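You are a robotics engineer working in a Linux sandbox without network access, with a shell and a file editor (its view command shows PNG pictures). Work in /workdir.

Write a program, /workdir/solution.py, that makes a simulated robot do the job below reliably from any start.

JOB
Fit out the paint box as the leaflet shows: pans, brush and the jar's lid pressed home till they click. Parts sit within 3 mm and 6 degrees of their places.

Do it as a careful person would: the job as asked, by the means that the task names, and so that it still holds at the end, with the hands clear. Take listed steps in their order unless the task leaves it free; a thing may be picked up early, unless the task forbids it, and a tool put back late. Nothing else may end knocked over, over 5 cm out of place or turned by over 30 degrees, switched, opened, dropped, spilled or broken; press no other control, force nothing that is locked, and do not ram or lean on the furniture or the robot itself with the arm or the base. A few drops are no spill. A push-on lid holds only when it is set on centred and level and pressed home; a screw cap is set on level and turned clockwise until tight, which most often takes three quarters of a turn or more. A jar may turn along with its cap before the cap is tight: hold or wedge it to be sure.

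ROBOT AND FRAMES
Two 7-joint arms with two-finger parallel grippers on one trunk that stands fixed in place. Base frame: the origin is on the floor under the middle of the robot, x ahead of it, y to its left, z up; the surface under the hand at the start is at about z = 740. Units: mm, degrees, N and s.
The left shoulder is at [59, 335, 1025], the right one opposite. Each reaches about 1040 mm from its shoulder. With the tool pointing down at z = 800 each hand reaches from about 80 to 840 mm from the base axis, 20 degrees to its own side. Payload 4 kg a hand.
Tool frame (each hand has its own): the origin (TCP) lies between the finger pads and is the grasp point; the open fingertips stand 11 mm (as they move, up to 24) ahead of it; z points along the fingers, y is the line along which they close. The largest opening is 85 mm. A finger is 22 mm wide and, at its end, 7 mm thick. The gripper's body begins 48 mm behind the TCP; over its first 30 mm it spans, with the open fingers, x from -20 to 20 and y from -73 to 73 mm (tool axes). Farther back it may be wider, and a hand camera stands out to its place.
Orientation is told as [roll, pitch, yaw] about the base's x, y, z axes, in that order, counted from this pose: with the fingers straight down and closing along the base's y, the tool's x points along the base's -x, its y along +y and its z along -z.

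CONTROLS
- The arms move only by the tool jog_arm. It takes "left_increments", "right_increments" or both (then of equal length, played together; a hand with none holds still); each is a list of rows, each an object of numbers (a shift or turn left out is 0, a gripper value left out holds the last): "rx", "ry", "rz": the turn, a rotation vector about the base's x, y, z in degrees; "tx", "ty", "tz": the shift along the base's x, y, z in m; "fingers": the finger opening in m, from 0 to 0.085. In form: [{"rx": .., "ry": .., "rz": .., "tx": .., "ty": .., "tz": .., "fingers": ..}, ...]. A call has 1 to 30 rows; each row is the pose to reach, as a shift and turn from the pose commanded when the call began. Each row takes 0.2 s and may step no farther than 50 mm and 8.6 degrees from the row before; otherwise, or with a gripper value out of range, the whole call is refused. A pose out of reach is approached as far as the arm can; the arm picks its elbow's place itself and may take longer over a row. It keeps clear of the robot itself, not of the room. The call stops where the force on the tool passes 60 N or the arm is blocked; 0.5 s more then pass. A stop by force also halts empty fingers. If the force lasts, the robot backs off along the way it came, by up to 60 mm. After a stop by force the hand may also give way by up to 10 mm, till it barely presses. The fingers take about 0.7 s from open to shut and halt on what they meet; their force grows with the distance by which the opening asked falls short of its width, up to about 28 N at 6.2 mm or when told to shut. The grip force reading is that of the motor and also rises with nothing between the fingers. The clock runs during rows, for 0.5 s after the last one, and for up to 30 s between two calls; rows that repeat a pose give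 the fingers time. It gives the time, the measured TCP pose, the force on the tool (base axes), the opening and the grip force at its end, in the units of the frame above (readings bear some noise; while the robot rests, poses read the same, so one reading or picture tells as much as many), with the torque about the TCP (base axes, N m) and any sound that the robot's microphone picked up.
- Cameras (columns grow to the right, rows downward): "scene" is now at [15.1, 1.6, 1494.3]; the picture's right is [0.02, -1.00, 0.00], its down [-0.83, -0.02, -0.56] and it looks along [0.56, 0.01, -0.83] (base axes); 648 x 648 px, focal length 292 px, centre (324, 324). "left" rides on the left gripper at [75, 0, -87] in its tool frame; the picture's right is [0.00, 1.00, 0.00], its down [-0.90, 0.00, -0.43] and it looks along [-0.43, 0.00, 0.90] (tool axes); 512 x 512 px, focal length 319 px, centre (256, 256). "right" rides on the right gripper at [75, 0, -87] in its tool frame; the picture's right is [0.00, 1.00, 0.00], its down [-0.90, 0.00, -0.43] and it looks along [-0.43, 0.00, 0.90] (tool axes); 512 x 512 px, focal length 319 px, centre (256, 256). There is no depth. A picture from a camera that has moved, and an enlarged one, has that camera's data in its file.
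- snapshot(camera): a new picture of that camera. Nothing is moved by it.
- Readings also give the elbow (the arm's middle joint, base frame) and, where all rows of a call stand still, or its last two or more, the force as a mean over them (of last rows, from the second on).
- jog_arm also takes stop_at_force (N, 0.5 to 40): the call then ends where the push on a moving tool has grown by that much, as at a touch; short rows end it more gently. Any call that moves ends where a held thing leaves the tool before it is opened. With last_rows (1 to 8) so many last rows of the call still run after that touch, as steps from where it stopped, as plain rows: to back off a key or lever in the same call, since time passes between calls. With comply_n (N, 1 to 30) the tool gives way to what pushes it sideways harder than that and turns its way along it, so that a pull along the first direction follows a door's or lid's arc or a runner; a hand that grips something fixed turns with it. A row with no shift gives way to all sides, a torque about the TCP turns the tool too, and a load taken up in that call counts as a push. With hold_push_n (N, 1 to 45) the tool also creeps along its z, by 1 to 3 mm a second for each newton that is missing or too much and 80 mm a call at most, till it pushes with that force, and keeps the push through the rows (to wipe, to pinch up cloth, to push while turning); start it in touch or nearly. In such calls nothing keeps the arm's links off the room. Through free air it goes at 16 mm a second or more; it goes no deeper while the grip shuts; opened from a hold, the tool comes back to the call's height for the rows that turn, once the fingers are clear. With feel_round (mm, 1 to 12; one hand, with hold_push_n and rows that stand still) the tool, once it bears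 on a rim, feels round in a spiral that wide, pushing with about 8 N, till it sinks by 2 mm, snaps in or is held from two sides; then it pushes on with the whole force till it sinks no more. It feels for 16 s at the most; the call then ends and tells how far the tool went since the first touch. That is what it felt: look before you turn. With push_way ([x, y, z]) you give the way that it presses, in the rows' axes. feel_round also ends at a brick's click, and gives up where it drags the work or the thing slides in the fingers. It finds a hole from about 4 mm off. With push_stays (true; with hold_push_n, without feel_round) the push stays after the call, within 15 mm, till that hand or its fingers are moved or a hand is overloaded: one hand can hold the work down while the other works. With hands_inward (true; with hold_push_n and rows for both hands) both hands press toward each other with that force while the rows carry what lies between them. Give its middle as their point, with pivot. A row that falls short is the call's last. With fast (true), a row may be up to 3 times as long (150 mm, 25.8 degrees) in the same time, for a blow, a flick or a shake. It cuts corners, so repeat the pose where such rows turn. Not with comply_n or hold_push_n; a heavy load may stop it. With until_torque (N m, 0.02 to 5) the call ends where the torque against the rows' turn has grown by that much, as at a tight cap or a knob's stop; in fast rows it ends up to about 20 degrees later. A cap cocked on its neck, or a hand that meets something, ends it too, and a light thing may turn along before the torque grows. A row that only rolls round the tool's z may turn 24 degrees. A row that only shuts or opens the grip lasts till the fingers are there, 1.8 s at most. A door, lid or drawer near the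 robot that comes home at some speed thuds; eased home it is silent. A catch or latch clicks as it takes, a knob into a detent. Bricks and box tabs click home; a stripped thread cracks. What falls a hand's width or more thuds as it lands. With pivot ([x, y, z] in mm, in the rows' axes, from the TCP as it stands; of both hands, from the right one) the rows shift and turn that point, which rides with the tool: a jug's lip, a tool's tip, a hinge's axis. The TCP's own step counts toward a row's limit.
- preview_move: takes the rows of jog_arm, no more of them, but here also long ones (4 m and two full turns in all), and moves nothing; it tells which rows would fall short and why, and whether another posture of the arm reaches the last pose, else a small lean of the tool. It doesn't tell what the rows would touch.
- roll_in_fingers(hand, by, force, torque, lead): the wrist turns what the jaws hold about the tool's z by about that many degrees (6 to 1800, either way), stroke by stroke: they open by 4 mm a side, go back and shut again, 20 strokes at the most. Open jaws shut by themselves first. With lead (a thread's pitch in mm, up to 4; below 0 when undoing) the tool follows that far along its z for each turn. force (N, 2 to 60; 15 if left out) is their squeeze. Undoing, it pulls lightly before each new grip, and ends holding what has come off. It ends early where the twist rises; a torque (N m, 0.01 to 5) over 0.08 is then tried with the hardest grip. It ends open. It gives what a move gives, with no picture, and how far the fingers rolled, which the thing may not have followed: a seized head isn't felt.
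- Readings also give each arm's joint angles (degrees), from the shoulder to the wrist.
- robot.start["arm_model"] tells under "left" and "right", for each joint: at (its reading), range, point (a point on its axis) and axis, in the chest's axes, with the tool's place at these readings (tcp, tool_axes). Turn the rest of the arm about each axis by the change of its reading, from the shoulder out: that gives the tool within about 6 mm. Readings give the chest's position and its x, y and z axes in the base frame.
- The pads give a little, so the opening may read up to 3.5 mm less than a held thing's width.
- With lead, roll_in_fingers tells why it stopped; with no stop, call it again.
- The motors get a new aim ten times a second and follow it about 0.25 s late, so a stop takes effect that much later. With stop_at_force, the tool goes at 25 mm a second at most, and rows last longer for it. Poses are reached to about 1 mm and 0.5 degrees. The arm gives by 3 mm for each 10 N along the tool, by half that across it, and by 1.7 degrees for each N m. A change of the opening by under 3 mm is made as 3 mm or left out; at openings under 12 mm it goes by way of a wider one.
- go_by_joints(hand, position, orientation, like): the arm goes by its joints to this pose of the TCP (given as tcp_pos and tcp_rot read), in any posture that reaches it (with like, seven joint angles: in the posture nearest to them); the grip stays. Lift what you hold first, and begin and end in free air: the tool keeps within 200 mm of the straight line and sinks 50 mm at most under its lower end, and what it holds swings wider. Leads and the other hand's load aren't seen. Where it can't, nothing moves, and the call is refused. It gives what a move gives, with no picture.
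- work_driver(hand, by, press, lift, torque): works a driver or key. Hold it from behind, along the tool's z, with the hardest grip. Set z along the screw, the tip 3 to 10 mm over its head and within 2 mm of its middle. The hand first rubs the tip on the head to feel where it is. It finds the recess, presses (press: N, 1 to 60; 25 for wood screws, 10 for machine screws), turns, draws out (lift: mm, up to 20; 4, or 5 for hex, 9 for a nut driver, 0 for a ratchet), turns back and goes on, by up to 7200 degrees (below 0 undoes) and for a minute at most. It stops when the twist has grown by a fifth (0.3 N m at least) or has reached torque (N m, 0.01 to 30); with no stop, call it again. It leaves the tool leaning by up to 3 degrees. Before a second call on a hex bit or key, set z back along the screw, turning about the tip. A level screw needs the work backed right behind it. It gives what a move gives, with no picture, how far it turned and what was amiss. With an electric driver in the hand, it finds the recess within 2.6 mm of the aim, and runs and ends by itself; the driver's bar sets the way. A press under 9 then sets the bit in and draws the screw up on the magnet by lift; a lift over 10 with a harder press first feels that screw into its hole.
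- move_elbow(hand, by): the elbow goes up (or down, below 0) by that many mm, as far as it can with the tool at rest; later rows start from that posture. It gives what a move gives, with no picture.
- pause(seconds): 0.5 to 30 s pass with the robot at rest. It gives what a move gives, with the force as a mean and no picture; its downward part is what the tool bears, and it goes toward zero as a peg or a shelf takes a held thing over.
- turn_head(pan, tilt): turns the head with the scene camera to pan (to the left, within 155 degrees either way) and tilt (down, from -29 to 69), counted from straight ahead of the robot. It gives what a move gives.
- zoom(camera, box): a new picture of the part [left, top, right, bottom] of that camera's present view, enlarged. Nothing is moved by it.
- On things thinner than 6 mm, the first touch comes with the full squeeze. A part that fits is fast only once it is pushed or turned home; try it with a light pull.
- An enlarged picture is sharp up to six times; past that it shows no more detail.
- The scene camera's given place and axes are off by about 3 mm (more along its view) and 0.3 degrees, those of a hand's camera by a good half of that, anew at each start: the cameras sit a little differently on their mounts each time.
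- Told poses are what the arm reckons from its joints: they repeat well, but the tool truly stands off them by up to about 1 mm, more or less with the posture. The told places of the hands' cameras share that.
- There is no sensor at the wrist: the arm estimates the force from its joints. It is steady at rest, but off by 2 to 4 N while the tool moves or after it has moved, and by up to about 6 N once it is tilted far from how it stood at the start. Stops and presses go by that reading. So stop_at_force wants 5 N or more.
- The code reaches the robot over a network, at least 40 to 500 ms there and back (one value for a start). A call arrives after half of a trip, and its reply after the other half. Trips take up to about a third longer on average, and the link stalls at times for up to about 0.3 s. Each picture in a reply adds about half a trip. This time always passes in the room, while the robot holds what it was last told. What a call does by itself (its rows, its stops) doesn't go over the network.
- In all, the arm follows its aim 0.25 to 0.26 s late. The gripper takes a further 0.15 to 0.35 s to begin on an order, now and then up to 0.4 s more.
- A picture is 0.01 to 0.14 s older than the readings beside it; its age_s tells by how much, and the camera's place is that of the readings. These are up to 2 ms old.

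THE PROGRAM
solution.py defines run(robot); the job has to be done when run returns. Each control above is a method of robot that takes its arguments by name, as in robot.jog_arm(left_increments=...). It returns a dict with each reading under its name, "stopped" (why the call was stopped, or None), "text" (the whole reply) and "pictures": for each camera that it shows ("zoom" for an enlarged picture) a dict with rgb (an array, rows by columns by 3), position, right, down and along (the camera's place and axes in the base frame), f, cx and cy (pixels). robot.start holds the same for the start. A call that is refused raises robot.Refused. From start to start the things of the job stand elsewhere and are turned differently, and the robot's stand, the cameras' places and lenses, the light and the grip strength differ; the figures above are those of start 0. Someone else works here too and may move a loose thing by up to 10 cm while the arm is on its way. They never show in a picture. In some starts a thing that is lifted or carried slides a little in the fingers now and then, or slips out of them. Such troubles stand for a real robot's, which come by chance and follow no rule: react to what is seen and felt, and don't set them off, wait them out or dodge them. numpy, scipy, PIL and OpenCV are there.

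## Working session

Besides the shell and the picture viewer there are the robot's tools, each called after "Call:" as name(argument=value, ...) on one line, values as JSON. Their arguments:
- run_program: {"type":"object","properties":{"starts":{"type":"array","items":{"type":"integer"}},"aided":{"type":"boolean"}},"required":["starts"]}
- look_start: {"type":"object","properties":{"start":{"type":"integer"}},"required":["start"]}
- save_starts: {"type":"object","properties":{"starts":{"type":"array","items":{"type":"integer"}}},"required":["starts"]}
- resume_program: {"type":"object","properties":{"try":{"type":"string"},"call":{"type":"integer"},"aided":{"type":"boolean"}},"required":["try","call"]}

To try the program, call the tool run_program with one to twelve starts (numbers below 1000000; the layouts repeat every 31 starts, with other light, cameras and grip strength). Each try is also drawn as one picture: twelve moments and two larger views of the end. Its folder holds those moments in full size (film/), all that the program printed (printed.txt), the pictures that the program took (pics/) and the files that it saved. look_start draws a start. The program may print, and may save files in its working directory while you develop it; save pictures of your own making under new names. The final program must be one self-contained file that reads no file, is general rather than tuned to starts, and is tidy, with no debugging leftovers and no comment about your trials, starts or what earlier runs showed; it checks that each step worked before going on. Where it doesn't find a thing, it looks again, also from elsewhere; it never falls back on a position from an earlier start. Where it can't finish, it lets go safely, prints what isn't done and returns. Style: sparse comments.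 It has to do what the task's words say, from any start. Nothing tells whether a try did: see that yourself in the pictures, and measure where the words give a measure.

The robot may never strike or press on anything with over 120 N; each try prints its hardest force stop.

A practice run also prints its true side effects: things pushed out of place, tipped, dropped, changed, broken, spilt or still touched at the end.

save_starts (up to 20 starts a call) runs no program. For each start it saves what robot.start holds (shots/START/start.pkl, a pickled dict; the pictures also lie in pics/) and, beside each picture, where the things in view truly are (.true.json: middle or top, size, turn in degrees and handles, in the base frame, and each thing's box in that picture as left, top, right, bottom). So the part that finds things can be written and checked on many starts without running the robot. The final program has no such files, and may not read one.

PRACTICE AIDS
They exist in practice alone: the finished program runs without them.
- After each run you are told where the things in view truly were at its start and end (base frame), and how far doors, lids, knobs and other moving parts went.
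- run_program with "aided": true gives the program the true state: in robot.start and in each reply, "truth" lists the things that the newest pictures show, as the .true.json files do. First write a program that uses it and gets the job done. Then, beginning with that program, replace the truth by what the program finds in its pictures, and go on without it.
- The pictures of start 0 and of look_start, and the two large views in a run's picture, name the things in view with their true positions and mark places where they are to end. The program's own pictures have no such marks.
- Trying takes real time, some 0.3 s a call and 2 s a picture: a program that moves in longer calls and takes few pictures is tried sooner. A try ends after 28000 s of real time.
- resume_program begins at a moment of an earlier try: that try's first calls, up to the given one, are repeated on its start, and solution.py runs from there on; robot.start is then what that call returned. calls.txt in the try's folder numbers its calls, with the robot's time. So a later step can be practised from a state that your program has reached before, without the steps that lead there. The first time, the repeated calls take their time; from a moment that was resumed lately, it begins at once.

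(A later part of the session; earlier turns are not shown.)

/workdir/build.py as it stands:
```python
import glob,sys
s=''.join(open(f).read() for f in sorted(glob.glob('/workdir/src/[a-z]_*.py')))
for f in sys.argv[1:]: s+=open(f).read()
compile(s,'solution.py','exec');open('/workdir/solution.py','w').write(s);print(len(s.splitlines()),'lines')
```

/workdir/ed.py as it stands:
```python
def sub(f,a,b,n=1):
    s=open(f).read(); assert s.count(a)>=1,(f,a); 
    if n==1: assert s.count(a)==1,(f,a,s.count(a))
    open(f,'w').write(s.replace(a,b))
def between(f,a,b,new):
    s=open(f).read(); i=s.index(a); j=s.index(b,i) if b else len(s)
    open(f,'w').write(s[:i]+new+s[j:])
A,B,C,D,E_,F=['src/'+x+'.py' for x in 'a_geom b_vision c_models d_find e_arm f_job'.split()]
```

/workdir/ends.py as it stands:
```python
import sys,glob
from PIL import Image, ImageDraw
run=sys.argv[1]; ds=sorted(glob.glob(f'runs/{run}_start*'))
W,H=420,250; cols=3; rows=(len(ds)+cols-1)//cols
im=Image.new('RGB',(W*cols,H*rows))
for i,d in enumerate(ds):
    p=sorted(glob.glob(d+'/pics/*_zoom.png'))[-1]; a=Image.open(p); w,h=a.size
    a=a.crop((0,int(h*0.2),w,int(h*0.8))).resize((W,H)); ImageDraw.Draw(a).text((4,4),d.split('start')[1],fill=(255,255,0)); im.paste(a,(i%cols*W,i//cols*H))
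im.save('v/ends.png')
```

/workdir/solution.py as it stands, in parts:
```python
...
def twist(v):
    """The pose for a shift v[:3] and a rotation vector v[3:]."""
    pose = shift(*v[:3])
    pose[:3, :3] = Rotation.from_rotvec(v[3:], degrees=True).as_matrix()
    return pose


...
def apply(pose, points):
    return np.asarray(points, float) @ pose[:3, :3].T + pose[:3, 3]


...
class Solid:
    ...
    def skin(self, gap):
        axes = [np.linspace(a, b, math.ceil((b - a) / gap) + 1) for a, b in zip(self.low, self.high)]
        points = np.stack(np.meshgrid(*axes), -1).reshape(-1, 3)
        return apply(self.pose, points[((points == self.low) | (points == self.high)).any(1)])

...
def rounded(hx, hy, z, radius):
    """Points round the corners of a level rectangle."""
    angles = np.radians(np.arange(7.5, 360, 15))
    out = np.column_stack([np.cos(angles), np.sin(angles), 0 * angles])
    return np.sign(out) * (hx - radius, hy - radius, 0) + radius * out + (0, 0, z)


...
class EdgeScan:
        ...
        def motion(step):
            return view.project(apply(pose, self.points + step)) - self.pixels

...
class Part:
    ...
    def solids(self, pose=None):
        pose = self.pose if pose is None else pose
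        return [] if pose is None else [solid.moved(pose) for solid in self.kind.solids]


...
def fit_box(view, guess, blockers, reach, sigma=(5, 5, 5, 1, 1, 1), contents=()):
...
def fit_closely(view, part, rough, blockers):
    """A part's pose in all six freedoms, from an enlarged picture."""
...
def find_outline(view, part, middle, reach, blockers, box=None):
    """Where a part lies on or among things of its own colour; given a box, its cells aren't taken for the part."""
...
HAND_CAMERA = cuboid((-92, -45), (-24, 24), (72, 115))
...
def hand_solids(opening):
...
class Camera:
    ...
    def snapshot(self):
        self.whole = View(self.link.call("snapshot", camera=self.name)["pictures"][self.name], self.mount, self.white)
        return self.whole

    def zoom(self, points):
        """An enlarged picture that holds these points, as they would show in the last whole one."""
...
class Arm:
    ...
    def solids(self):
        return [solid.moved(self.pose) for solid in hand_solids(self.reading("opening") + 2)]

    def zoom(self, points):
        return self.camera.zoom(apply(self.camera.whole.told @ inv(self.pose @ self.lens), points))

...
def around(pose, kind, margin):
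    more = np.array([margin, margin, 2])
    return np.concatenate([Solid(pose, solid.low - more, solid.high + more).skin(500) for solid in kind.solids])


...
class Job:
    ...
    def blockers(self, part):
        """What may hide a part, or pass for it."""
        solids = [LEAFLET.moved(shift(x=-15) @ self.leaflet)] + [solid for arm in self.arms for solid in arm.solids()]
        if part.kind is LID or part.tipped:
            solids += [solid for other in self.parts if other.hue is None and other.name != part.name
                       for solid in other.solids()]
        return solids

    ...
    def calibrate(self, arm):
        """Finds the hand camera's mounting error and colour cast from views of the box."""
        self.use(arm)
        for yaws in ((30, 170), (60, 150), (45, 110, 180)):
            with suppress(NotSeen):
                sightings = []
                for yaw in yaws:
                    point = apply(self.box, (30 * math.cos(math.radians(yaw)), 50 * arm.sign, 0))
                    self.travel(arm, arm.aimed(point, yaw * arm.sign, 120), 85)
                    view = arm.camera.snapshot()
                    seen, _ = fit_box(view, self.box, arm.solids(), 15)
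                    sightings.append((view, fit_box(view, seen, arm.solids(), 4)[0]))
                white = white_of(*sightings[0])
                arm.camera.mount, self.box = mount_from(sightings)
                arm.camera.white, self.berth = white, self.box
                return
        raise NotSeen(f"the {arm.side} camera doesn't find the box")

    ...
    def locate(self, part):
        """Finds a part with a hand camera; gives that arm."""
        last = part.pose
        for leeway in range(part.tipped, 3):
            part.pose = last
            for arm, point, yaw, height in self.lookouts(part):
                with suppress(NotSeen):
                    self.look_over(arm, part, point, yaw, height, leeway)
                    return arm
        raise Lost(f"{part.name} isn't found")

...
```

```bash
cd /workdir; python3 - <<'EOF'
from ed import *
sub(F,'for leeway in range(part.tipped, 3):','for leeway in (1, 2) if part.tipped else (0, 1, 2):')
EOF
python3 build.py; awk 'length>120{print FILENAME": "FNR": "length": "$0}' src/*.py; python3 -m pyflakes solution.py 2>&1 | head; python3 - <<'EOF'
import ast,re,collections
s=open('/workdir/solution.py').read(); t=ast.parse(s)
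names=collections.Counter(re.findall(r'[A-Za-z_]\w*',s))
for n in ast.walk(t):
    if isinstance(n,(ast.FunctionDef,ast.ClassDef)) and names[n.name]<2: print('unused',n.name)
    if isinstance(n,ast.Name) and isinstance(n.ctx,ast.Store) and names[n.id]<2: print('unused var',n.id)
    if isinstance(n,ast.arg) and names[n.arg]<2: print('unused arg',n.arg)
EOF
```

```text
1542 lines
src/b_vision.py: 118: 121:         self.jacobian = np.column_stack([(motion(apply(twist(0.01 * e), self.points) - self.points) * self.normal).sum(1)
src/c_models.py: 128: 122:     body = np.concatenate([rounded(22.5, 14.05, 7, 1.7), rounded(21.66, 13.1, -5.9, 1.7), rounded(21, 12.45, -6.85, 1.1)])
src/e_arm.py: 29: 121:     return np.concatenate([solid.skin(5 if solid.low[2] < -5 else 20) for solid in hand_solids(opening) + [HAND_CAMERA]])
src/f_job.py: 168: 124:                     yield replace(trial, pose=find_outline(view, trial, middle, min(reach, 200), self.blockers(trial), box))
src/f_job.py: 190: 121:                 seen.pose, share = fit_closely(arm.zoom(around(seen.pose, seen.kind, 14)), seen, seen.pose, arm.solids())
src/f_job.py: 261: 123:             self.box, _ = fit_box(arm.camera.snapshot(), self.berth, blockers, 3, (1.5, 1.5, 0.3, 0.1, 0.1, 0.3), contents)
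src/f_job.py: 363: 122:         """The arm and the pose with which shut fingertips reach a part's top at a pose, leaning as little as they can."""
src/f_job.py: 365: 122:         for lean, arm, yaw in itertools.product(sorted(range(-40, 41, 8), key=abs), (arm, *self.arms), (90, -90, 0, 180)):
python3.13: No module named pyflakes
```

```bash
cd /workdir; python3 - <<'EOF'
from ed import *
sub(B,'''        self.jacobian = np.column_stack([(motion(apply(twist(0.01 * e), self.points) - self.points) * self.normal).sum(1)
                                         for e in np.eye(6)]) * 100
''','''        nudges = [apply(twist(0.01 * e), self.points) - self.points for e in np.eye(6)]
        self.jacobian = np.column_stack([(motion(nudge) * self.normal).sum(1) for nudge in nudges]) * 100
''')
sub(C,'''rounded(21.66, 13.1, -5.9, 1.7), rounded(21, 12.45, -6.85, 1.1)])''','''rounded(21.66, 13.1, -5.9, 1.7),
                           rounded(21, 12.45, -6.85, 1.1)])''')
sub(E_,'''    return np.concatenate([solid.skin(5 if solid.low[2] < -5 else 20) for solid in hand_solids(opening) + [HAND_CAMERA]])''','''    solids = hand_solids(opening) + [HAND_CAMERA]
    return np.concatenate([solid.skin(5 if solid.low[2] < -5 else 20) for solid in solids])''')
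sub(F,'''                    yield replace(trial, pose=find_outline(view, trial, middle, min(reach, 200), self.blockers(trial), box))''','''                    pose = find_outline(view, trial, middle, min(reach, 200), self.blockers(trial), box)
                    yield replace(trial, pose=pose)''')
sub(F,'''                seen.pose, share = fit_closely(arm.zoom(around(seen.pose, seen.kind, 14)), seen, seen.pose, arm.solids())''','''                close = arm.zoom(around(seen.pose, seen.kind, 14))
                seen.pose, share = fit_closely(close, seen, seen.pose, arm.solids())''')
sub(F,'''            self.box, _ = fit_box(arm.camera.snapshot(), self.berth, blockers, 3, (1.5, 1.5, 0.3, 0.1, 0.1, 0.3), contents)''','''            view = arm.camera.snapshot()
            self.box, _ = fit_box(view, self.berth, blockers, 3, (1.5, 1.5, 0.3, 0.1, 0.1, 0.3), contents)''')
sub(F,'''"""The arm and the pose with which shut fingertips reach a part's top at a pose, leaning as little as they can."""''','''"""The arm and the pose with which shut fingertips reach a part's top at a pose, with the least lean."""''')
sub(F,'''        for lean, arm, yaw in itertools.product(sorted(range(-40, 41, 8), key=abs), (arm, *self.arms), (90, -90, 0, 180)):''','''        leans = sorted(range(-40, 41, 8), key=abs)
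        for lean, arm, yaw in itertools.product(leans, (arm, *self.arms), (90, -90, 0, 180)):''')
EOF
python3 build.py; awk 'length>120{print FILENAME": "FNR": "length": "$0}' solution.py; grep -n -E "open\(|truth|pickle|_log" solution.py; cp solution.py final_044.py; cp -r src src_044
```

```text
1548 lines
```

Call:
run_program(starts=[217,218,220,221,222,223,224,225,226,227,228,229], aided=false)

```text
start 217: the program ran to its end; ended at 549 s after 259 calls; force stops 0; side effects: none; picture: runs/044_start217/film.png
truly, at the start (base frame, mm): mixing dish middle [732.0, -421.0, 754.0], turned 19.0 degrees; water jar middle [647.0, -308.0, 765.0], turned -80.0 degrees; paint pan middle [626.0, 125.0, 753.0], turned -87.0 degrees; paint pan middle [756.0, 78.0, 753.0], turned 64.0 degrees; paint pan middle [583.0, 338.0, 747.0], turned 168.0 degrees; paint pan middle [744.0, 299.0, 751.0], turned -164.0 degrees; paint pan middle [595.0, 241.0, 753.0], turned 149.0 degrees; paint pan middle [514.0, -48.0, 753.0], turned -75.0 degrees; paint pan middle [744.0, 172.0, 753.0], turned -12.0 degrees; paint pan middle [473.0, 222.0, 753.0], turned -16.0 degrees; jar lid middle [587.0, -427.0, 752.0], turned 31.0 degrees; travel brush middle [537.0, -350.0, 758.0], turned -90.0 degrees; teal stitched napkin middle [586.0, 502.0, 741.0], its own corners [[718.0, 381.0, 741.0], [709.0, 625.0, 742.0], [462.0, 618.0, 741.0], [471.0, 374.0, 743.0]], 100% lying open; paint parts board middle [623.0, -90.0, 749.0], turned -90.0 degrees; paint box middle [643.0, -90.0, 753.0], turned -90.0 degrees
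truly, at the end (base frame, mm): mixing dish middle [629.0, -28.0, 758.0], turned 90.0 degrees; water jar middle [619.0, -184.0, 769.0], turned 0.0 degrees; paint pan middle [686.0, 26.0, 757.0], turned -90.0 degrees; paint pan middle [686.0, -7.0, 757.0], turned 90.0 degrees; paint pan middle [686.0, -40.0, 757.0], turned 90.0 degrees; paint pan middle [686.0, -73.0, 757.0], turned 90.0 degrees; paint pan middle [686.0, -106.0, 757.0], turned 90.0 degrees; paint pan middle [686.0, -139.0, 757.0], turned -90.0 degrees; paint pan middle [686.0, -172.0, 757.0], turned -90.0 degrees; paint pan middle [686.0, -205.0, 757.0], turned -90.0 degrees; jar lid middle [619.0, -184.0, 787.0], turned 148.0 degrees; travel brush middle [587.0, -51.0, 758.0], turned -90.0 degrees; teal stitched napkin middle [586.0, 502.0, 741.0], its own corners [[718.0, 381.0, 741.0], [709.0, 625.0, 742.0], [462.0, 618.0, 741.0], [471.0, 374.0, 743.0]], 100% lying open
pan 4: the part slipped out of the fingers
The paint box is fitted out.

start 218: the program ran to its end; ended at 522 s after 241 calls; force stops 0; side effects: none; picture: runs/044_start218/film.png
truly, at the start (base frame, mm): mixing dish middle [726.0, -340.0, 754.0], turned 160.0 degrees; water jar middle [617.0, -246.0, 765.0], turned 12.0 degrees; paint pan middle [750.0, 35.0, 753.0], turned 3.0 degrees; paint pan middle [723.0, 137.0, 753.0], turned 33.0 degrees; paint pan middle [524.0, 9.0, 753.0], turned -24.0 degrees; paint pan middle [746.0, 311.0, 753.0], turned 171.0 degrees; paint pan middle [670.0, 346.0, 752.0], turned 50.0 degrees; paint pan middle [485.0, 144.0, 753.0], turned -105.0 degrees; paint pan middle [718.0, 223.0, 753.0], turned -83.0 degrees; paint pan middle [491.0, 204.0, 753.0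], turned 3.0 degrees; jar lid middle [600.0, -303.0, 752.0], turned -84.0 degrees; travel brush middle [537.0, -300.0, 758.0], turned -90.0 degrees; paint parts board middle [623.0, -40.0, 749.0], turned -90.0 degrees; paint box middle [643.0, -40.0, 753.0], turned -90.0 degrees; paint box leaflet middle [893.0, -40.0, 873.0], turned -90.0 degrees
truly, at the end (base frame, mm): mixing dish middle [628.0, 21.0, 758.0], turned -90.0 degrees; water jar middle [618.0, -135.0, 769.0], turned 90.0 degrees; paint pan middle [686.0, 75.0, 757.0], turned -90.0 degrees; paint pan middle [686.0, 42.0, 757.0], turned 90.0 degrees; paint pan middle [686.0, 9.0, 757.0], turned -90.0 degrees; paint pan middle [686.0, -24.0, 757.0], turned 90.0 degrees; paint pan middle [686.0, -57.0, 757.0], turned -90.0 degrees; paint pan middle [686.0, -90.0, 757.0], turned -90.0 degrees; paint pan middle [686.0, -123.0, 757.0], turned -90.0 degrees; paint pan middle [686.0, -156.0, 757.0], turned -90.0 degrees; jar lid middle [618.0, -135.0, 787.0], turned -9.0 degrees; travel brush middle [587.0, -2.0, 758.0], turned -90.0 degrees; teal stitched napkin middle [586.0, 552.0, 741.0], its own corners [[718.0, 431.0, 741.0], [709.0, 675.0, 742.0], [462.0, 668.0, 741.0], [471.0, 424.0, 743.0]], 100% lying open
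mixing dish: the part slipped out of the fingers
The paint box is fitted out.

start 220: the program ran to its end; ended at 481 s after 227 calls; force stops 0; side effects: none; picture: runs/044_start220/film.png
truly, at the start (base frame, mm): mixing dish middle [774.0, -232.0, 754.0], turned 45.0 degrees; water jar middle [667.0, -142.0, 765.0], turned -98.0 degrees; paint pan middle [628.0, 261.0, 753.0], turned -96.0 degrees; paint pan middle [756.0, 204.0, 753.0], turned -85.0 degrees; paint pan middle [606.0, 495.0, 747.0], turned -123.0 degrees; paint pan middle [736.0, 445.0, 752.0], turned 29.0 degrees; paint pan middle [660.0, 361.0, 753.0], turned 16.0 degrees; paint pan middle [491.0, 40.0, 753.0], turned -26.0 degrees; paint pan middle [746.0, 332.0, 753.0], turned 37.0 degrees; paint pan middle [493.0, 269.0, 753.0], turned -110.0 degrees; jar lid middle [651.0, -293.0, 752.0], turned -126.0 degrees; travel brush middle [537.0, -200.0, 758.0], turned -90.0 degrees; teal stitched napkin middle [586.0, 652.0, 741.0], its own corners [[718.0, 531.0, 741.0], [709.0, 775.0, 742.0], [462.0, 768.0, 741.0], [471.0, 524.0, 743.0]], 100% lying open; paint parts board middle [623.0, 60.0, 749.0], turned -90.0 degrees; paint box middle [643.0, 60.0, 753.0], turned -90.0 degrees
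truly, at the end (base frame, mm): mixing dish middle [627.0, 122.0, 758.0], turned 90.0 degrees; water jar middle [617.0, -35.0, 769.0], turned -90.0 degrees; paint pan middle [685.0, 175.0, 757.0], turned -90.0 degrees; paint pan middle [685.0, 142.0, 757.0], turned -90.0 degrees; paint pan middle [685.0, 109.0, 757.0], turned 90.0 degrees; paint pan middle [685.0, 76.0, 757.0], turned -90.0 degrees; paint pan middle [685.0, 43.0, 757.0], turned -90.0 degrees; paint pan middle [685.0, 10.0, 757.0], turned -90.0 degrees; paint pan middle [685.0, -23.0, 757.0], turned -90.0 degrees; paint pan middle [685.0, -56.0, 757.0], turned -90.0 degrees; jar lid middle [617.0, -35.0, 787.0], turned -10.0 degrees; travel brush middle [586.0, 98.0, 758.0], turned -90.0 degrees; teal stitched napkin middle [586.0, 652.0, 741.0], its own corners [[718.0, 531.0, 741.0], [709.0, 775.0, 742.0], [462.0, 768.0, 741.0], [471.0, 524.0, 743.0]], 100% lying open
The paint box is fitted out.

start 221: the program ran to its end; ended at 380 s after 226 calls; force stops 0; side effects: none; picture: runs/044_start221/film.png
truly, at the start (base frame, mm): mixing dish middle [728.0, -286.0, 754.0], turned -59.0 degrees; water jar middle [645.0, -150.0, 765.0], turned 19.0 degrees; paint pan middle [628.0, 261.0, 753.0], turned -96.0 degrees; paint pan middle [698.0, 262.0, 753.0], turned 18.0 degrees; paint pan middle [576.0, 312.0, 753.0], turned -116.0 degrees; paint pan middle [755.0, 401.0, 753.0], turned -115.0 degrees; paint pan middle [475.0, 306.0, 753.0], turned -135.0 degrees; paint pan middle [477.0, 381.0, 753.0], turned 23.0 degrees; paint pan middle [752.0, 288.0, 753.0], turned -157.0 degrees; paint pan middle [507.0, 99.0, 753.0], turned 170.0 degrees; jar lid middle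 [632.0, -309.0, 752.0], turned 63.0 degrees; travel brush middle [537.0, -200.0, 758.0], turned -90.0 degrees; paint parts board middle [623.0, 60.0, 749.0], turned -90.0 degrees; paint box middle [643.0, 60.0, 753.0], turned -90.0 degrees; paint box leaflet middle [901.0, 21.0, 873.0], turned -90.0 degrees
truly, at the end (base frame, mm): mixing dish middle [629.0, 122.0, 758.0], turned -90.0 degrees; water jar middle [618.0, -36.0, 769.0], turned 90.0 degrees; paint pan middle [686.0, 175.0, 757.0], turned -90.0 degrees; paint pan middle [686.0, 142.0, 757.0], turned -90.0 degrees; paint pan middle [686.0, 109.0, 757.0], turned -90.0 degrees; paint pan middle [686.0, 76.0, 757.0], turned -90.0 degrees; paint pan middle [686.0, 43.0, 757.0], turned -90.0 degrees; paint pan middle [686.0, 10.0, 757.0], turned -90.0 degrees; paint pan middle [686.0, -23.0, 757.0], turned 90.0 degrees; paint pan middle [686.0, -56.0, 757.0], turned 90.0 degrees; jar lid middle [618.0, -36.0, 787.0], turned 32.0 degrees; travel brush middle [587.0, 98.0, 758.0], turned -90.0 degrees; teal stitched napkin middle [586.0, 652.0, 741.0], its own corners [[718.0, 531.0, 741.0], [709.0, 775.0, 742.0], [462.0, 768.0, 741.0], [471.0, 524.0, 743.0]], 100% lying open
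The paint box is fitted out.

start 222: the program ran to its end; ended at 463 s after 257 calls; force stops 0; side effects: none; picture: runs/044_start222/film.png
truly, at the start (base frame, mm): mixing dish middle [728.0, -362.0, 754.0], turned 22.0 degrees; water jar middle [756.0, -138.0, 765.0], turned -167.0 degrees; paint pan middle [651.0, 133.0, 753.0], turned 82.0 degrees; paint pan middle [757.0, 12.0, 753.0], turned 30.0 degrees; paint pan middle [693.0, 338.0, 753.0], turned 43.0 degrees; paint pan middle [718.0, 285.0, 753.0], turned -90.0 degrees; paint pan middle [572.0, 391.0, 747.0], turned -138.0 degrees; paint pan middle [488.0, 37.0, 753.0], turned -93.0 degrees; paint pan middle [776.0, 210.0, 753.0], turned 160.0 degrees; paint pan middle [506.0, 146.0, 753.0], turned -166.0 degrees; jar lid middle [610.0, -270.0, 752.0], turned -67.0 degrees; travel brush middle [537.0, -300.0, 758.0], turned -90.0 degrees; paint parts board middle [623.0, -40.0, 749.0], turned -90.0 degrees; paint box middle [643.0, -40.0, 753.0], turned -90.0 degrees; paint box leaflet middle [896.0, -72.0, 873.0], turned -89.0 degrees
truly, at the end (base frame, mm): mixing dish middle [628.0, 21.0, 758.0], turned 90.0 degrees; water jar middle [618.0, -135.0, 769.0], turned -90.0 degrees; paint pan middle [686.0, 75.0, 757.0], turned 90.0 degrees; paint pan middle [686.0, 42.0, 757.0], turned 90.0 degrees; paint pan middle [686.0, 9.0, 757.0], turned -90.0 degrees; paint pan middle [686.0, -24.0, 757.0], turned -90.0 degrees; paint pan middle [686.0, -57.0, 757.0], turned 90.0 degrees; paint pan middle [686.0, -90.0, 757.0], turned -90.0 degrees; paint pan middle [686.0, -123.0, 757.0], turned 90.0 degrees; paint pan middle [686.0, -156.0, 757.0], turned -90.0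 degrees; jar lid middle [618.0, -135.0, 787.0], turned -36.0 degrees; travel brush middle [587.0, -2.0, 758.0], turned -91.0 degrees; teal stitched napkin middle [586.0, 552.0, 741.0], its own corners [[718.0, 431.0, 741.0], [709.0, 675.0, 742.0], [462.0, 668.0, 741.0], [471.0, 424.0, 743.0]], 100% lying open
The paint box is fitted out.

start 223: the program ran to its end; ended at 541 s after 274 calls; force stops 0; side effects: none; picture: runs/044_start223/film.png
truly, at the start (base frame, mm): mixing dish middle [785.0, -346.0, 754.0], turned 118.0 degrees; water jar middle [611.0, -242.0, 765.0], turned -20.0 degrees; paint pan middle [616.0, 148.0, 753.0], turned -74.0 degrees; paint pan middle [760.0, 65.0, 753.0], turned 165.0 degrees; paint pan middle [708.0, 192.0, 753.0], turned 81.0 degrees; paint pan middle [794.0, 255.0, 751.0], turned 38.0 degrees; paint pan middle [687.0, 354.0, 751.0], turned -115.0 degrees; paint pan middle [526.0, 102.0, 753.0], turned -135.0 degrees; paint pan middle [782.0, 356.0, 751.0], turned -143.0 degrees; paint pan middle [476.0, 12.0, 753.0], turned -77.0 degrees; jar lid middle [595.0, -344.0, 752.0], turned 93.0 degrees; travel brush middle [537.0, -300.0, 758.0], turned -90.0 degrees; paint parts board middle [623.0, -40.0, 749.0], turned -90.0 degrees; paint box middle [643.0, -40.0, 753.0], turned -90.0 degrees
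truly, at the end (base frame, mm): mixing dish middle [628.0, 22.0, 758.0], turned -90.0 degrees; water jar middle [618.0, -135.0, 769.0], turned 90.0 degrees; paint pan middle [686.0, 76.0, 757.0], turned -90.0 degrees; paint pan middle [686.0, 43.0, 757.0], turned 90.0 degrees; paint pan middle [686.0, 10.0, 757.0], turned 90.0 degrees; paint pan middle [686.0, -23.0, 757.0], turned -90.0 degrees; paint pan middle [686.0, -56.0, 757.0], turned -89.0 degrees; paint pan middle [686.0, -89.0, 757.0], turned -90.0 degrees; paint pan middle [686.0, -122.0, 757.0], turned 90.0 degrees; paint pan middle [686.0, -155.0, 757.0], turned -90.0 degrees; jar lid middle [618.0, -135.0, 787.0], turned 62.0 degrees; travel brush middle [587.0, -2.0, 758.0], turned -90.0 degrees; teal stitched napkin middle [586.0, 552.0, 741.0], its own corners [[718.0, 431.0, 741.0], [709.0, 675.0, 742.0], [462.0, 668.0, 741.0], [471.0, 424.0, 743.0]], 100% lying open
The paint box is fitted out.

start 224: the program ran to its end; ended at 478 s after 264 calls; force stops 0; side effects: none; picture: runs/044_start224/film.png
truly, at the start (base frame, mm): mixing dish middle [775.0, -270.0, 754.0], turned -110.0 degrees; water jar middle [702.0, -140.0, 765.0], turned 125.0 degrees; paint pan middle [710.0, 254.0, 753.0], turned 163.0 degrees; paint pan middle [806.0, 156.0, 753.0], turned -78.0 degrees; paint pan middle [515.0, 346.0, 753.0], turned -49.0 degrees; paint pan middle [769.0, 362.0, 753.0], turned -143.0 degrees; paint pan middle [714.0, 452.0, 751.0], turned -22.0 degrees; paint pan middle [656.0, 450.0, 751.0], turned -101.0 degrees; paint pan middle [838.0, 384.0, 752.0], turned -143.0 degrees; paint pan middle [544.0, 199.0, 753.0], turned 116.0 degrees; jar lid middle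 [632.0, -293.0, 752.0], turned 140.0 degrees; travel brush middle [587.0, -200.0, 758.0], turned -90.0 degrees; paint parts board middle [673.0, 60.0, 749.0], turned -90.0 degrees; paint box middle [693.0, 60.0, 753.0], turned -90.0 degrees; teal stitched napkin middle [636.0, 652.0, 741.0], its own corners [[768.0, 530.0, 741.0], [759.0, 774.0, 742.0], [513.0, 768.0, 741.0], [521.0, 524.0, 743.0]], 100% lying open
truly, at the end (base frame, mm): mixing dish middle [678.0, 122.0, 758.0], turned -90.0 degrees; water jar middle [668.0, -35.0, 769.0], turned -180.0 degrees; paint pan middle [735.0, 176.0, 757.0], turned 90.0 degrees; paint pan middle [735.0, 143.0, 757.0], turned -90.0 degrees; paint pan middle [736.0, 110.0, 757.0], turned -90.0 degrees; paint pan middle [736.0, 77.0, 757.0], turned 90.0 degrees; paint pan middle [736.0, 44.0, 757.0], turned -90.0 degrees; paint pan middle [736.0, 11.0, 757.0], turned -90.0 degrees; paint pan middle [736.0, -22.0, 757.0], turned 90.0 degrees; paint pan middle [736.0, -55.0, 757.0], turned 90.0 degrees; jar lid middle [668.0, -35.0, 787.0], turned 110.0 degrees; travel brush middle [637.0, 98.0, 758.0], turned -90.0 degrees; teal stitched napkin middle [636.0, 652.0, 741.0], its own corners [[768.0, 530.0, 741.0], [759.0, 774.0, 742.0], [513.0, 768.0, 741.0], [521.0, 524.0, 743.0]], 100% lying open
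The paint box is fitted out.

start 225: the program ran to its end; ended at 437 s after 233 calls; force stops 0; side effects: none; picture: runs/044_start225/film.png
truly, at the start (base frame, mm): mixing dish middle [732.0, -215.0, 754.0], turned 89.0 degrees; water jar middle [643.0, -198.0, 765.0], turned 166.0 degrees; paint pan middle [755.0, 189.0, 753.0], turned 157.0 degrees; paint pan middle [759.0, 85.0, 753.0], turned 147.0 degrees; paint pan middle [538.0, -43.0, 753.0], turned -6.0 degrees; paint pan middle [724.0, 373.0, 753.0], turned 83.0 degrees; paint pan middle [467.0, 167.0, 753.0], turned 41.0 degrees; paint pan middle [578.0, 316.0, 753.0], turned -157.0 degrees; paint pan middle [756.0, 303.0, 753.0], turned 57.0 degrees; paint pan middle [465.0, 264.0, 753.0], turned -52.0 degrees; jar lid middle [588.0, -363.0, 752.0], turned 69.0 degrees; travel brush middle [537.0, -250.0, 758.0], turned -90.0 degrees; paint parts board middle [623.0, 10.0, 749.0], turned -90.0 degrees; paint box middle [643.0, 10.0, 753.0], turned -90.0 degrees; teal stitched napkin middle [586.0, 602.0, 741.0], its own corners [[718.0, 481.0, 741.0], [709.0, 725.0, 742.0], [462.0, 718.0, 741.0], [471.0, 474.0, 743.0]], 100% lying open; paint box leaflet middle [900.0, 19.0, 873.0], turned -91.0 degrees
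truly, at the end (base frame, mm): mixing dish middle [627.0, 72.0, 758.0], turned 90.0 degrees; water jar middle [617.0, -86.0, 769.0], turned -180.0 degrees; paint pan middle [685.0, 125.0, 757.0], turned 90.0 degrees; paint pan middle [685.0, 92.0, 757.0], turned 90.0 degrees; paint pan middle [685.0, 59.0, 757.0], turned -90.0 degrees; paint pan middle [685.0, 26.0, 757.0], turned 90.0 degrees; paint pan middle [685.0, -7.0, 757.0], turned 90.0 degrees; paint pan middle [685.0, -40.0, 757.0], turned 90.0 degrees; paint pan middle [685.0, -73.0, 757.0], turned -90.0 degrees; paint pan middle [685.0, -106.0, 757.0], turned -90.0 degrees; jar lid middle [617.0, -86.0, 787.0], turned 39.0 degrees; travel brush middle [586.0, 48.0, 758.0], turned -90.0 degrees; teal stitched napkin middle [586.0, 602.0, 741.0], its own corners [[718.0, 481.0, 741.0], [709.0, 725.0, 742.0], [462.0, 718.0, 741.0], [471.0, 474.0, 743.0]], 100% lying open
The paint box is fitted out.

start 226: the program ran to its end; ended at 437 s after 248 calls; force stops 0; side effects: none; picture: runs/044_start226/film.png
truly, at the start (base frame, mm): mixing dish middle [797.0, -249.0, 753.0], turned 133.0 degrees; water jar middle [619.0, -120.0, 765.0], turned 104.0 degrees; paint pan middle [672.0, 269.0, 753.0], turned -102.0 degrees; paint pan middle [733.0, 256.0, 753.0], turned 94.0 degrees; paint pan middle [585.0, 455.0, 751.0], turned 134.0 degrees; paint pan middle [797.0, 368.0, 751.0], turned 80.0 degrees; paint pan middle [485.0, 325.0, 753.0], turned -147.0 degrees; paint pan middle [527.0, 161.0, 753.0], turned -43.0 degrees; paint pan middle [774.0, 448.0, 752.0], turned 135.0 degrees; paint pan middle [519.0, 89.0, 753.0], turned 16.0 degrees; jar lid middle [699.0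, -289.0, 752.0], turned -81.0 degrees; travel brush middle [537.0, -200.0, 758.0], turned -90.0 degrees; paint parts board middle [623.0, 60.0, 749.0], turned -90.0 degrees; paint box middle [643.0, 60.0, 753.0], turned -90.0 degrees; teal stitched napkin middle [586.0, 652.0, 741.0], its own corners [[718.0, 531.0, 741.0], [709.0, 775.0, 742.0], [462.0, 768.0, 741.0], [471.0, 524.0, 743.0]], 100% lying open
truly, at the end (base frame, mm): mixing dish middle [627.0, 122.0, 758.0], turned -90.0 degrees; water jar middle [617.0, -35.0, 769.0], turned 90.0 degrees; paint pan middle [685.0, 176.0, 757.0], turned -90.0 degrees; paint pan middle [685.0, 143.0, 757.0], turned 90.0 degrees; paint pan middle [685.0, 110.0, 757.0], turned 90.0 degrees; paint pan middle [685.0, 77.0, 757.0], turned -90.0 degrees; paint pan middle [685.0, 44.0, 757.0], turned 90.0 degrees; paint pan middle [685.0, 11.0, 757.0], turned -90.0 degrees; paint pan middle [685.0, -22.0, 757.0], turned 90.0 degrees; paint pan middle [685.0, -55.0, 757.0], turned 90.0 degrees; jar lid middle [617.0, -35.0, 787.0], turned 39.0 degrees; travel brush middle [586.0, 98.0, 758.0], turned -90.0 degrees; teal stitched napkin middle [586.0, 652.0, 741.0], its own corners [[718.0, 531.0, 741.0], [709.0, 775.0, 742.0], [462.0, 768.0, 741.0], [471.0, 524.0, 743.0]], 100% lying open
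The paint box is fitted out.

start 227: the program ran to its end; ended at 489 s after 261 calls; force stops 0; side effects: none; picture: runs/044_start227/film.png
truly, at the start (base frame, mm): mixing dish middle [799.0, -329.0, 753.0], turned 9.0 degrees; water jar middle [698.0, -237.0, 765.0], turned 43.0 degrees; paint pan middle [628.0, 161.0, 753.0], turned -96.0 degrees; paint pan middle [688.0, 171.0, 753.0], turned -6.0 degrees; paint pan middle [475.0, 351.0, 751.0], turned -138.0 degrees; paint pan middle [743.0, 348.0, 751.0], turned 59.0 degrees; paint pan middle [661.0, 303.0, 753.0], turned 75.0 degrees; paint pan middle [498.0, 278.0, 753.0], turned -15.0 degrees; paint pan middle [788.0, 211.0, 752.0], turned -119.0 degrees; paint pan middle [607.0, 382.0, 747.0], turned 74.0 degrees; jar lid middle [617.0, -364.0, 752.0], turned 31.0 degrees; travel brush middle [537.0, -300.0, 758.0], turned -90.0 degrees; paint parts board middle [623.0, -40.0, 749.0], turned -90.0 degrees; paint box middle [643.0, -40.0, 753.0], turned -90.0 degrees; teal stitched napkin middle [586.0, 552.0, 741.0], its own corners [[718.0, 430.0, 741.0], [709.0, 674.0, 742.0], [463.0, 668.0, 741.0], [471.0, 424.0, 743.0]], 100% lying open
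truly, at the end (base frame, mm): mixing dish middle [628.0, 22.0, 758.0], turned 90.0 degrees; water jar middle [617.0, -135.0, 769.0], turned 90.0 degrees; paint pan middle [686.0, 75.0, 757.0], turned -90.0 degrees; paint pan middle [686.0, 42.0, 757.0], turned -90.0 degrees; paint pan middle [686.0, 9.0, 757.0], turned 90.0 degrees; paint pan middle [686.0, -24.0, 757.0], turned 90.0 degrees; paint pan middle [685.0, -57.0, 757.0], turned 90.0 degrees; paint pan middle [685.0, -90.0, 757.0], turned -90.0 degrees; paint pan middle [685.0, -123.0, 757.0], turned 90.0 degrees; paint pan middle [685.0, -156.0, 757.0], turned 90.0 degrees; jar lid middle [617.0, -135.0, 787.0], turned 60.0 degrees; travel brush middle [587.0, -2.0, 758.0], turned -90.0 degrees; teal stitched napkin middle [586.0, 552.0, 741.0], its own corners [[718.0, 430.0, 741.0], [709.0, 674.0, 742.0], [463.0, 668.0, 741.0], [471.0, 424.0, 743.0]], 100% lying open
pan 1: pan 1 isn't where it was
The paint box is fitted out.

start 228: the program ran to its end; ended at 435 s after 250 calls; force stops 0; side effects: none; picture: runs/044_start228/film.png
truly, at the start (base frame, mm): mixing dish middle [709.0, -397.0, 754.0], turned 1.0 degrees; water jar middle [628.0, -243.0, 765.0], turned 115.0 degrees; paint pan middle [650.0, 174.0, 753.0], turned -1.0 degrees; paint pan middle [746.0, 174.0, 753.0], turned -95.0 degrees; paint pan middle [468.0, 86.0, 753.0], turned -152.0 degrees; paint pan middle [759.0, 292.0, 753.0], turned 151.0 degrees; paint pan middle [654.0, 236.0, 753.0], turned -25.0 degrees; paint pan middle [484.0, 310.0, 753.0], turned 87.0 degrees; paint pan middle [718.0, 223.0, 753.0], turned -83.0 degrees; paint pan middle [586.0, 359.0, 750.0], turned 72.0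 degrees; jar lid middle [652.0, -329.0, 752.0], turned 115.0 degrees; travel brush middle [537.0, -300.0, 758.0], turned -90.0 degrees; paint parts board middle [623.0, -40.0, 749.0], turned -90.0 degrees; paint box middle [643.0, -40.0, 753.0], turned -90.0 degrees; teal stitched napkin middle [586.0, 552.0, 741.0], its own corners [[718.0, 431.0, 741.0], [709.0, 675.0, 742.0], [462.0, 668.0, 741.0], [471.0, 424.0, 743.0]], 100% lying open; paint box leaflet middle [897.0, -19.0, 873.0], turned -90.0 degrees
truly, at the end (base frame, mm): mixing dish middle [628.0, 23.0, 758.0], turned 90.0 degrees; water jar middle [618.0, -134.0, 769.0], turned 180.0 degrees; paint pan middle [686.0, 76.0, 757.0], turned -90.0 degrees; paint pan middle [686.0, 43.0, 757.0], turned -90.0 degrees; paint pan middle [686.0, 10.0, 757.0], turned -90.0 degrees; paint pan middle [686.0, -23.0, 757.0], turned 90.0 degrees; paint pan middle [685.0, -56.0, 757.0], turned -90.0 degrees; paint pan middle [685.0, -89.0, 757.0], turned 90.0 degrees; paint pan middle [685.0, -122.0, 757.0], turned -90.0 degrees; paint pan middle [685.0, -155.0, 757.0], turned 90.0 degrees; jar lid middle [618.0, -134.0, 787.0], turned 82.0 degrees; travel brush middle [587.0, -1.0, 758.0], turned -90.0 degrees; teal stitched napkin middle [586.0, 552.0, 741.0], its own corners [[718.0, 431.0, 741.0], [709.0, 675.0, 742.0], [462.0, 668.0, 741.0], [471.0, 424.0, 743.0]], 100% lying open
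The paint box is fitted out.

start 229: the program ran to its end; ended at 400 s after 235 calls; force stops 0; side effects: none; picture: runs/044_start229/film.png
truly, at the start (base frame, mm): mixing dish middle [718.0, -295.0, 754.0], turned -94.0 degrees; water jar middle [628.0, -255.0, 765.0], turned -80.0 degrees; paint pan middle [691.0, 152.0, 753.0], turned 22.0 degrees; paint pan middle [747.0, 104.0, 753.0], turned 12.0 degrees; paint pan middle [705.0, 398.0, 747.0], turned -115.0 degrees; paint pan middle [755.0, 323.0, 753.0], turned 92.0 degrees; paint pan middle [607.0, 317.0, 753.0], turned 127.0 degrees; paint pan middle [689.0, 217.0, 753.0], turned -53.0 degrees; paint pan middle [750.0, 200.0, 753.0], turned -154.0 degrees; paint pan middle [546.0, 133.0, 753.0], turned 66.0 degrees; jar lid middle [682.0, -398.0, 752.0], turned 76.0 degrees; travel brush middle [537.0, -300.0, 758.0], turned -90.0 degrees; paint parts board middle [623.0, -40.0, 749.0], turned -90.0 degrees; paint box middle [643.0, -40.0, 753.0], turned -90.0 degrees
truly, at the end (base frame, mm): mixing dish middle [628.0, 21.0, 758.0], turned -90.0 degrees; water jar middle [618.0, -136.0, 769.0], turned 0.0 degrees; paint pan middle [686.0, 75.0, 757.0], turned -90.0 degrees; paint pan middle [686.0, 42.0, 757.0], turned -90.0 degrees; paint pan middle [686.0, 9.0, 757.0], turned -90.0 degrees; paint pan middle [686.0, -24.0, 757.0], turned 90.0 degrees; paint pan middle [686.0, -57.0, 757.0], turned 90.0 degrees; paint pan middle [686.0, -90.0, 757.0], turned -90.0 degrees; paint pan middle [686.0, -123.0, 757.0], turned 90.0 degrees; paint pan middle [686.0, -156.0, 757.0], turned 90.0 degrees; jar lid middle [618.0, -136.0, 787.0], turned -179.0 degrees;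 travel brush middle [587.0, -3.0, 758.0], turned -90.0 degrees; teal stitched napkin middle [586.0, 552.0, 741.0], its own corners [[718.0, 431.0, 741.0], [709.0, 675.0, 742.0], [462.0, 668.0, 741.0], [471.0, 424.0, 743.0]], 100% lying open
The paint box is fitted out.
```

```bash
cd /workdir; python3 ends.py 044; for d in runs/044_*; do echo $d $(grep -c -i -E "snap|click" $d/calls.txt); done; head -5 runs/044_start217/calls.txt | cut -c1-200; cmp solution.py final_044.py && echo same
```

```text
runs/044_start217 44
runs/044_start218 42
runs/044_start220 41
runs/044_start221 41
runs/044_start222 45
runs/044_start223 44
runs/044_start224 43
runs/044_start225 41
runs/044_start226 42
runs/044_start227 44
runs/044_start228 43
runs/044_start229 42
1 3.3 s go_by_joints
2 6.6 s go_by_joints
3 8.0 s turn_head
4 8.4 s snapshot
5 8.9 s zoom
same
```

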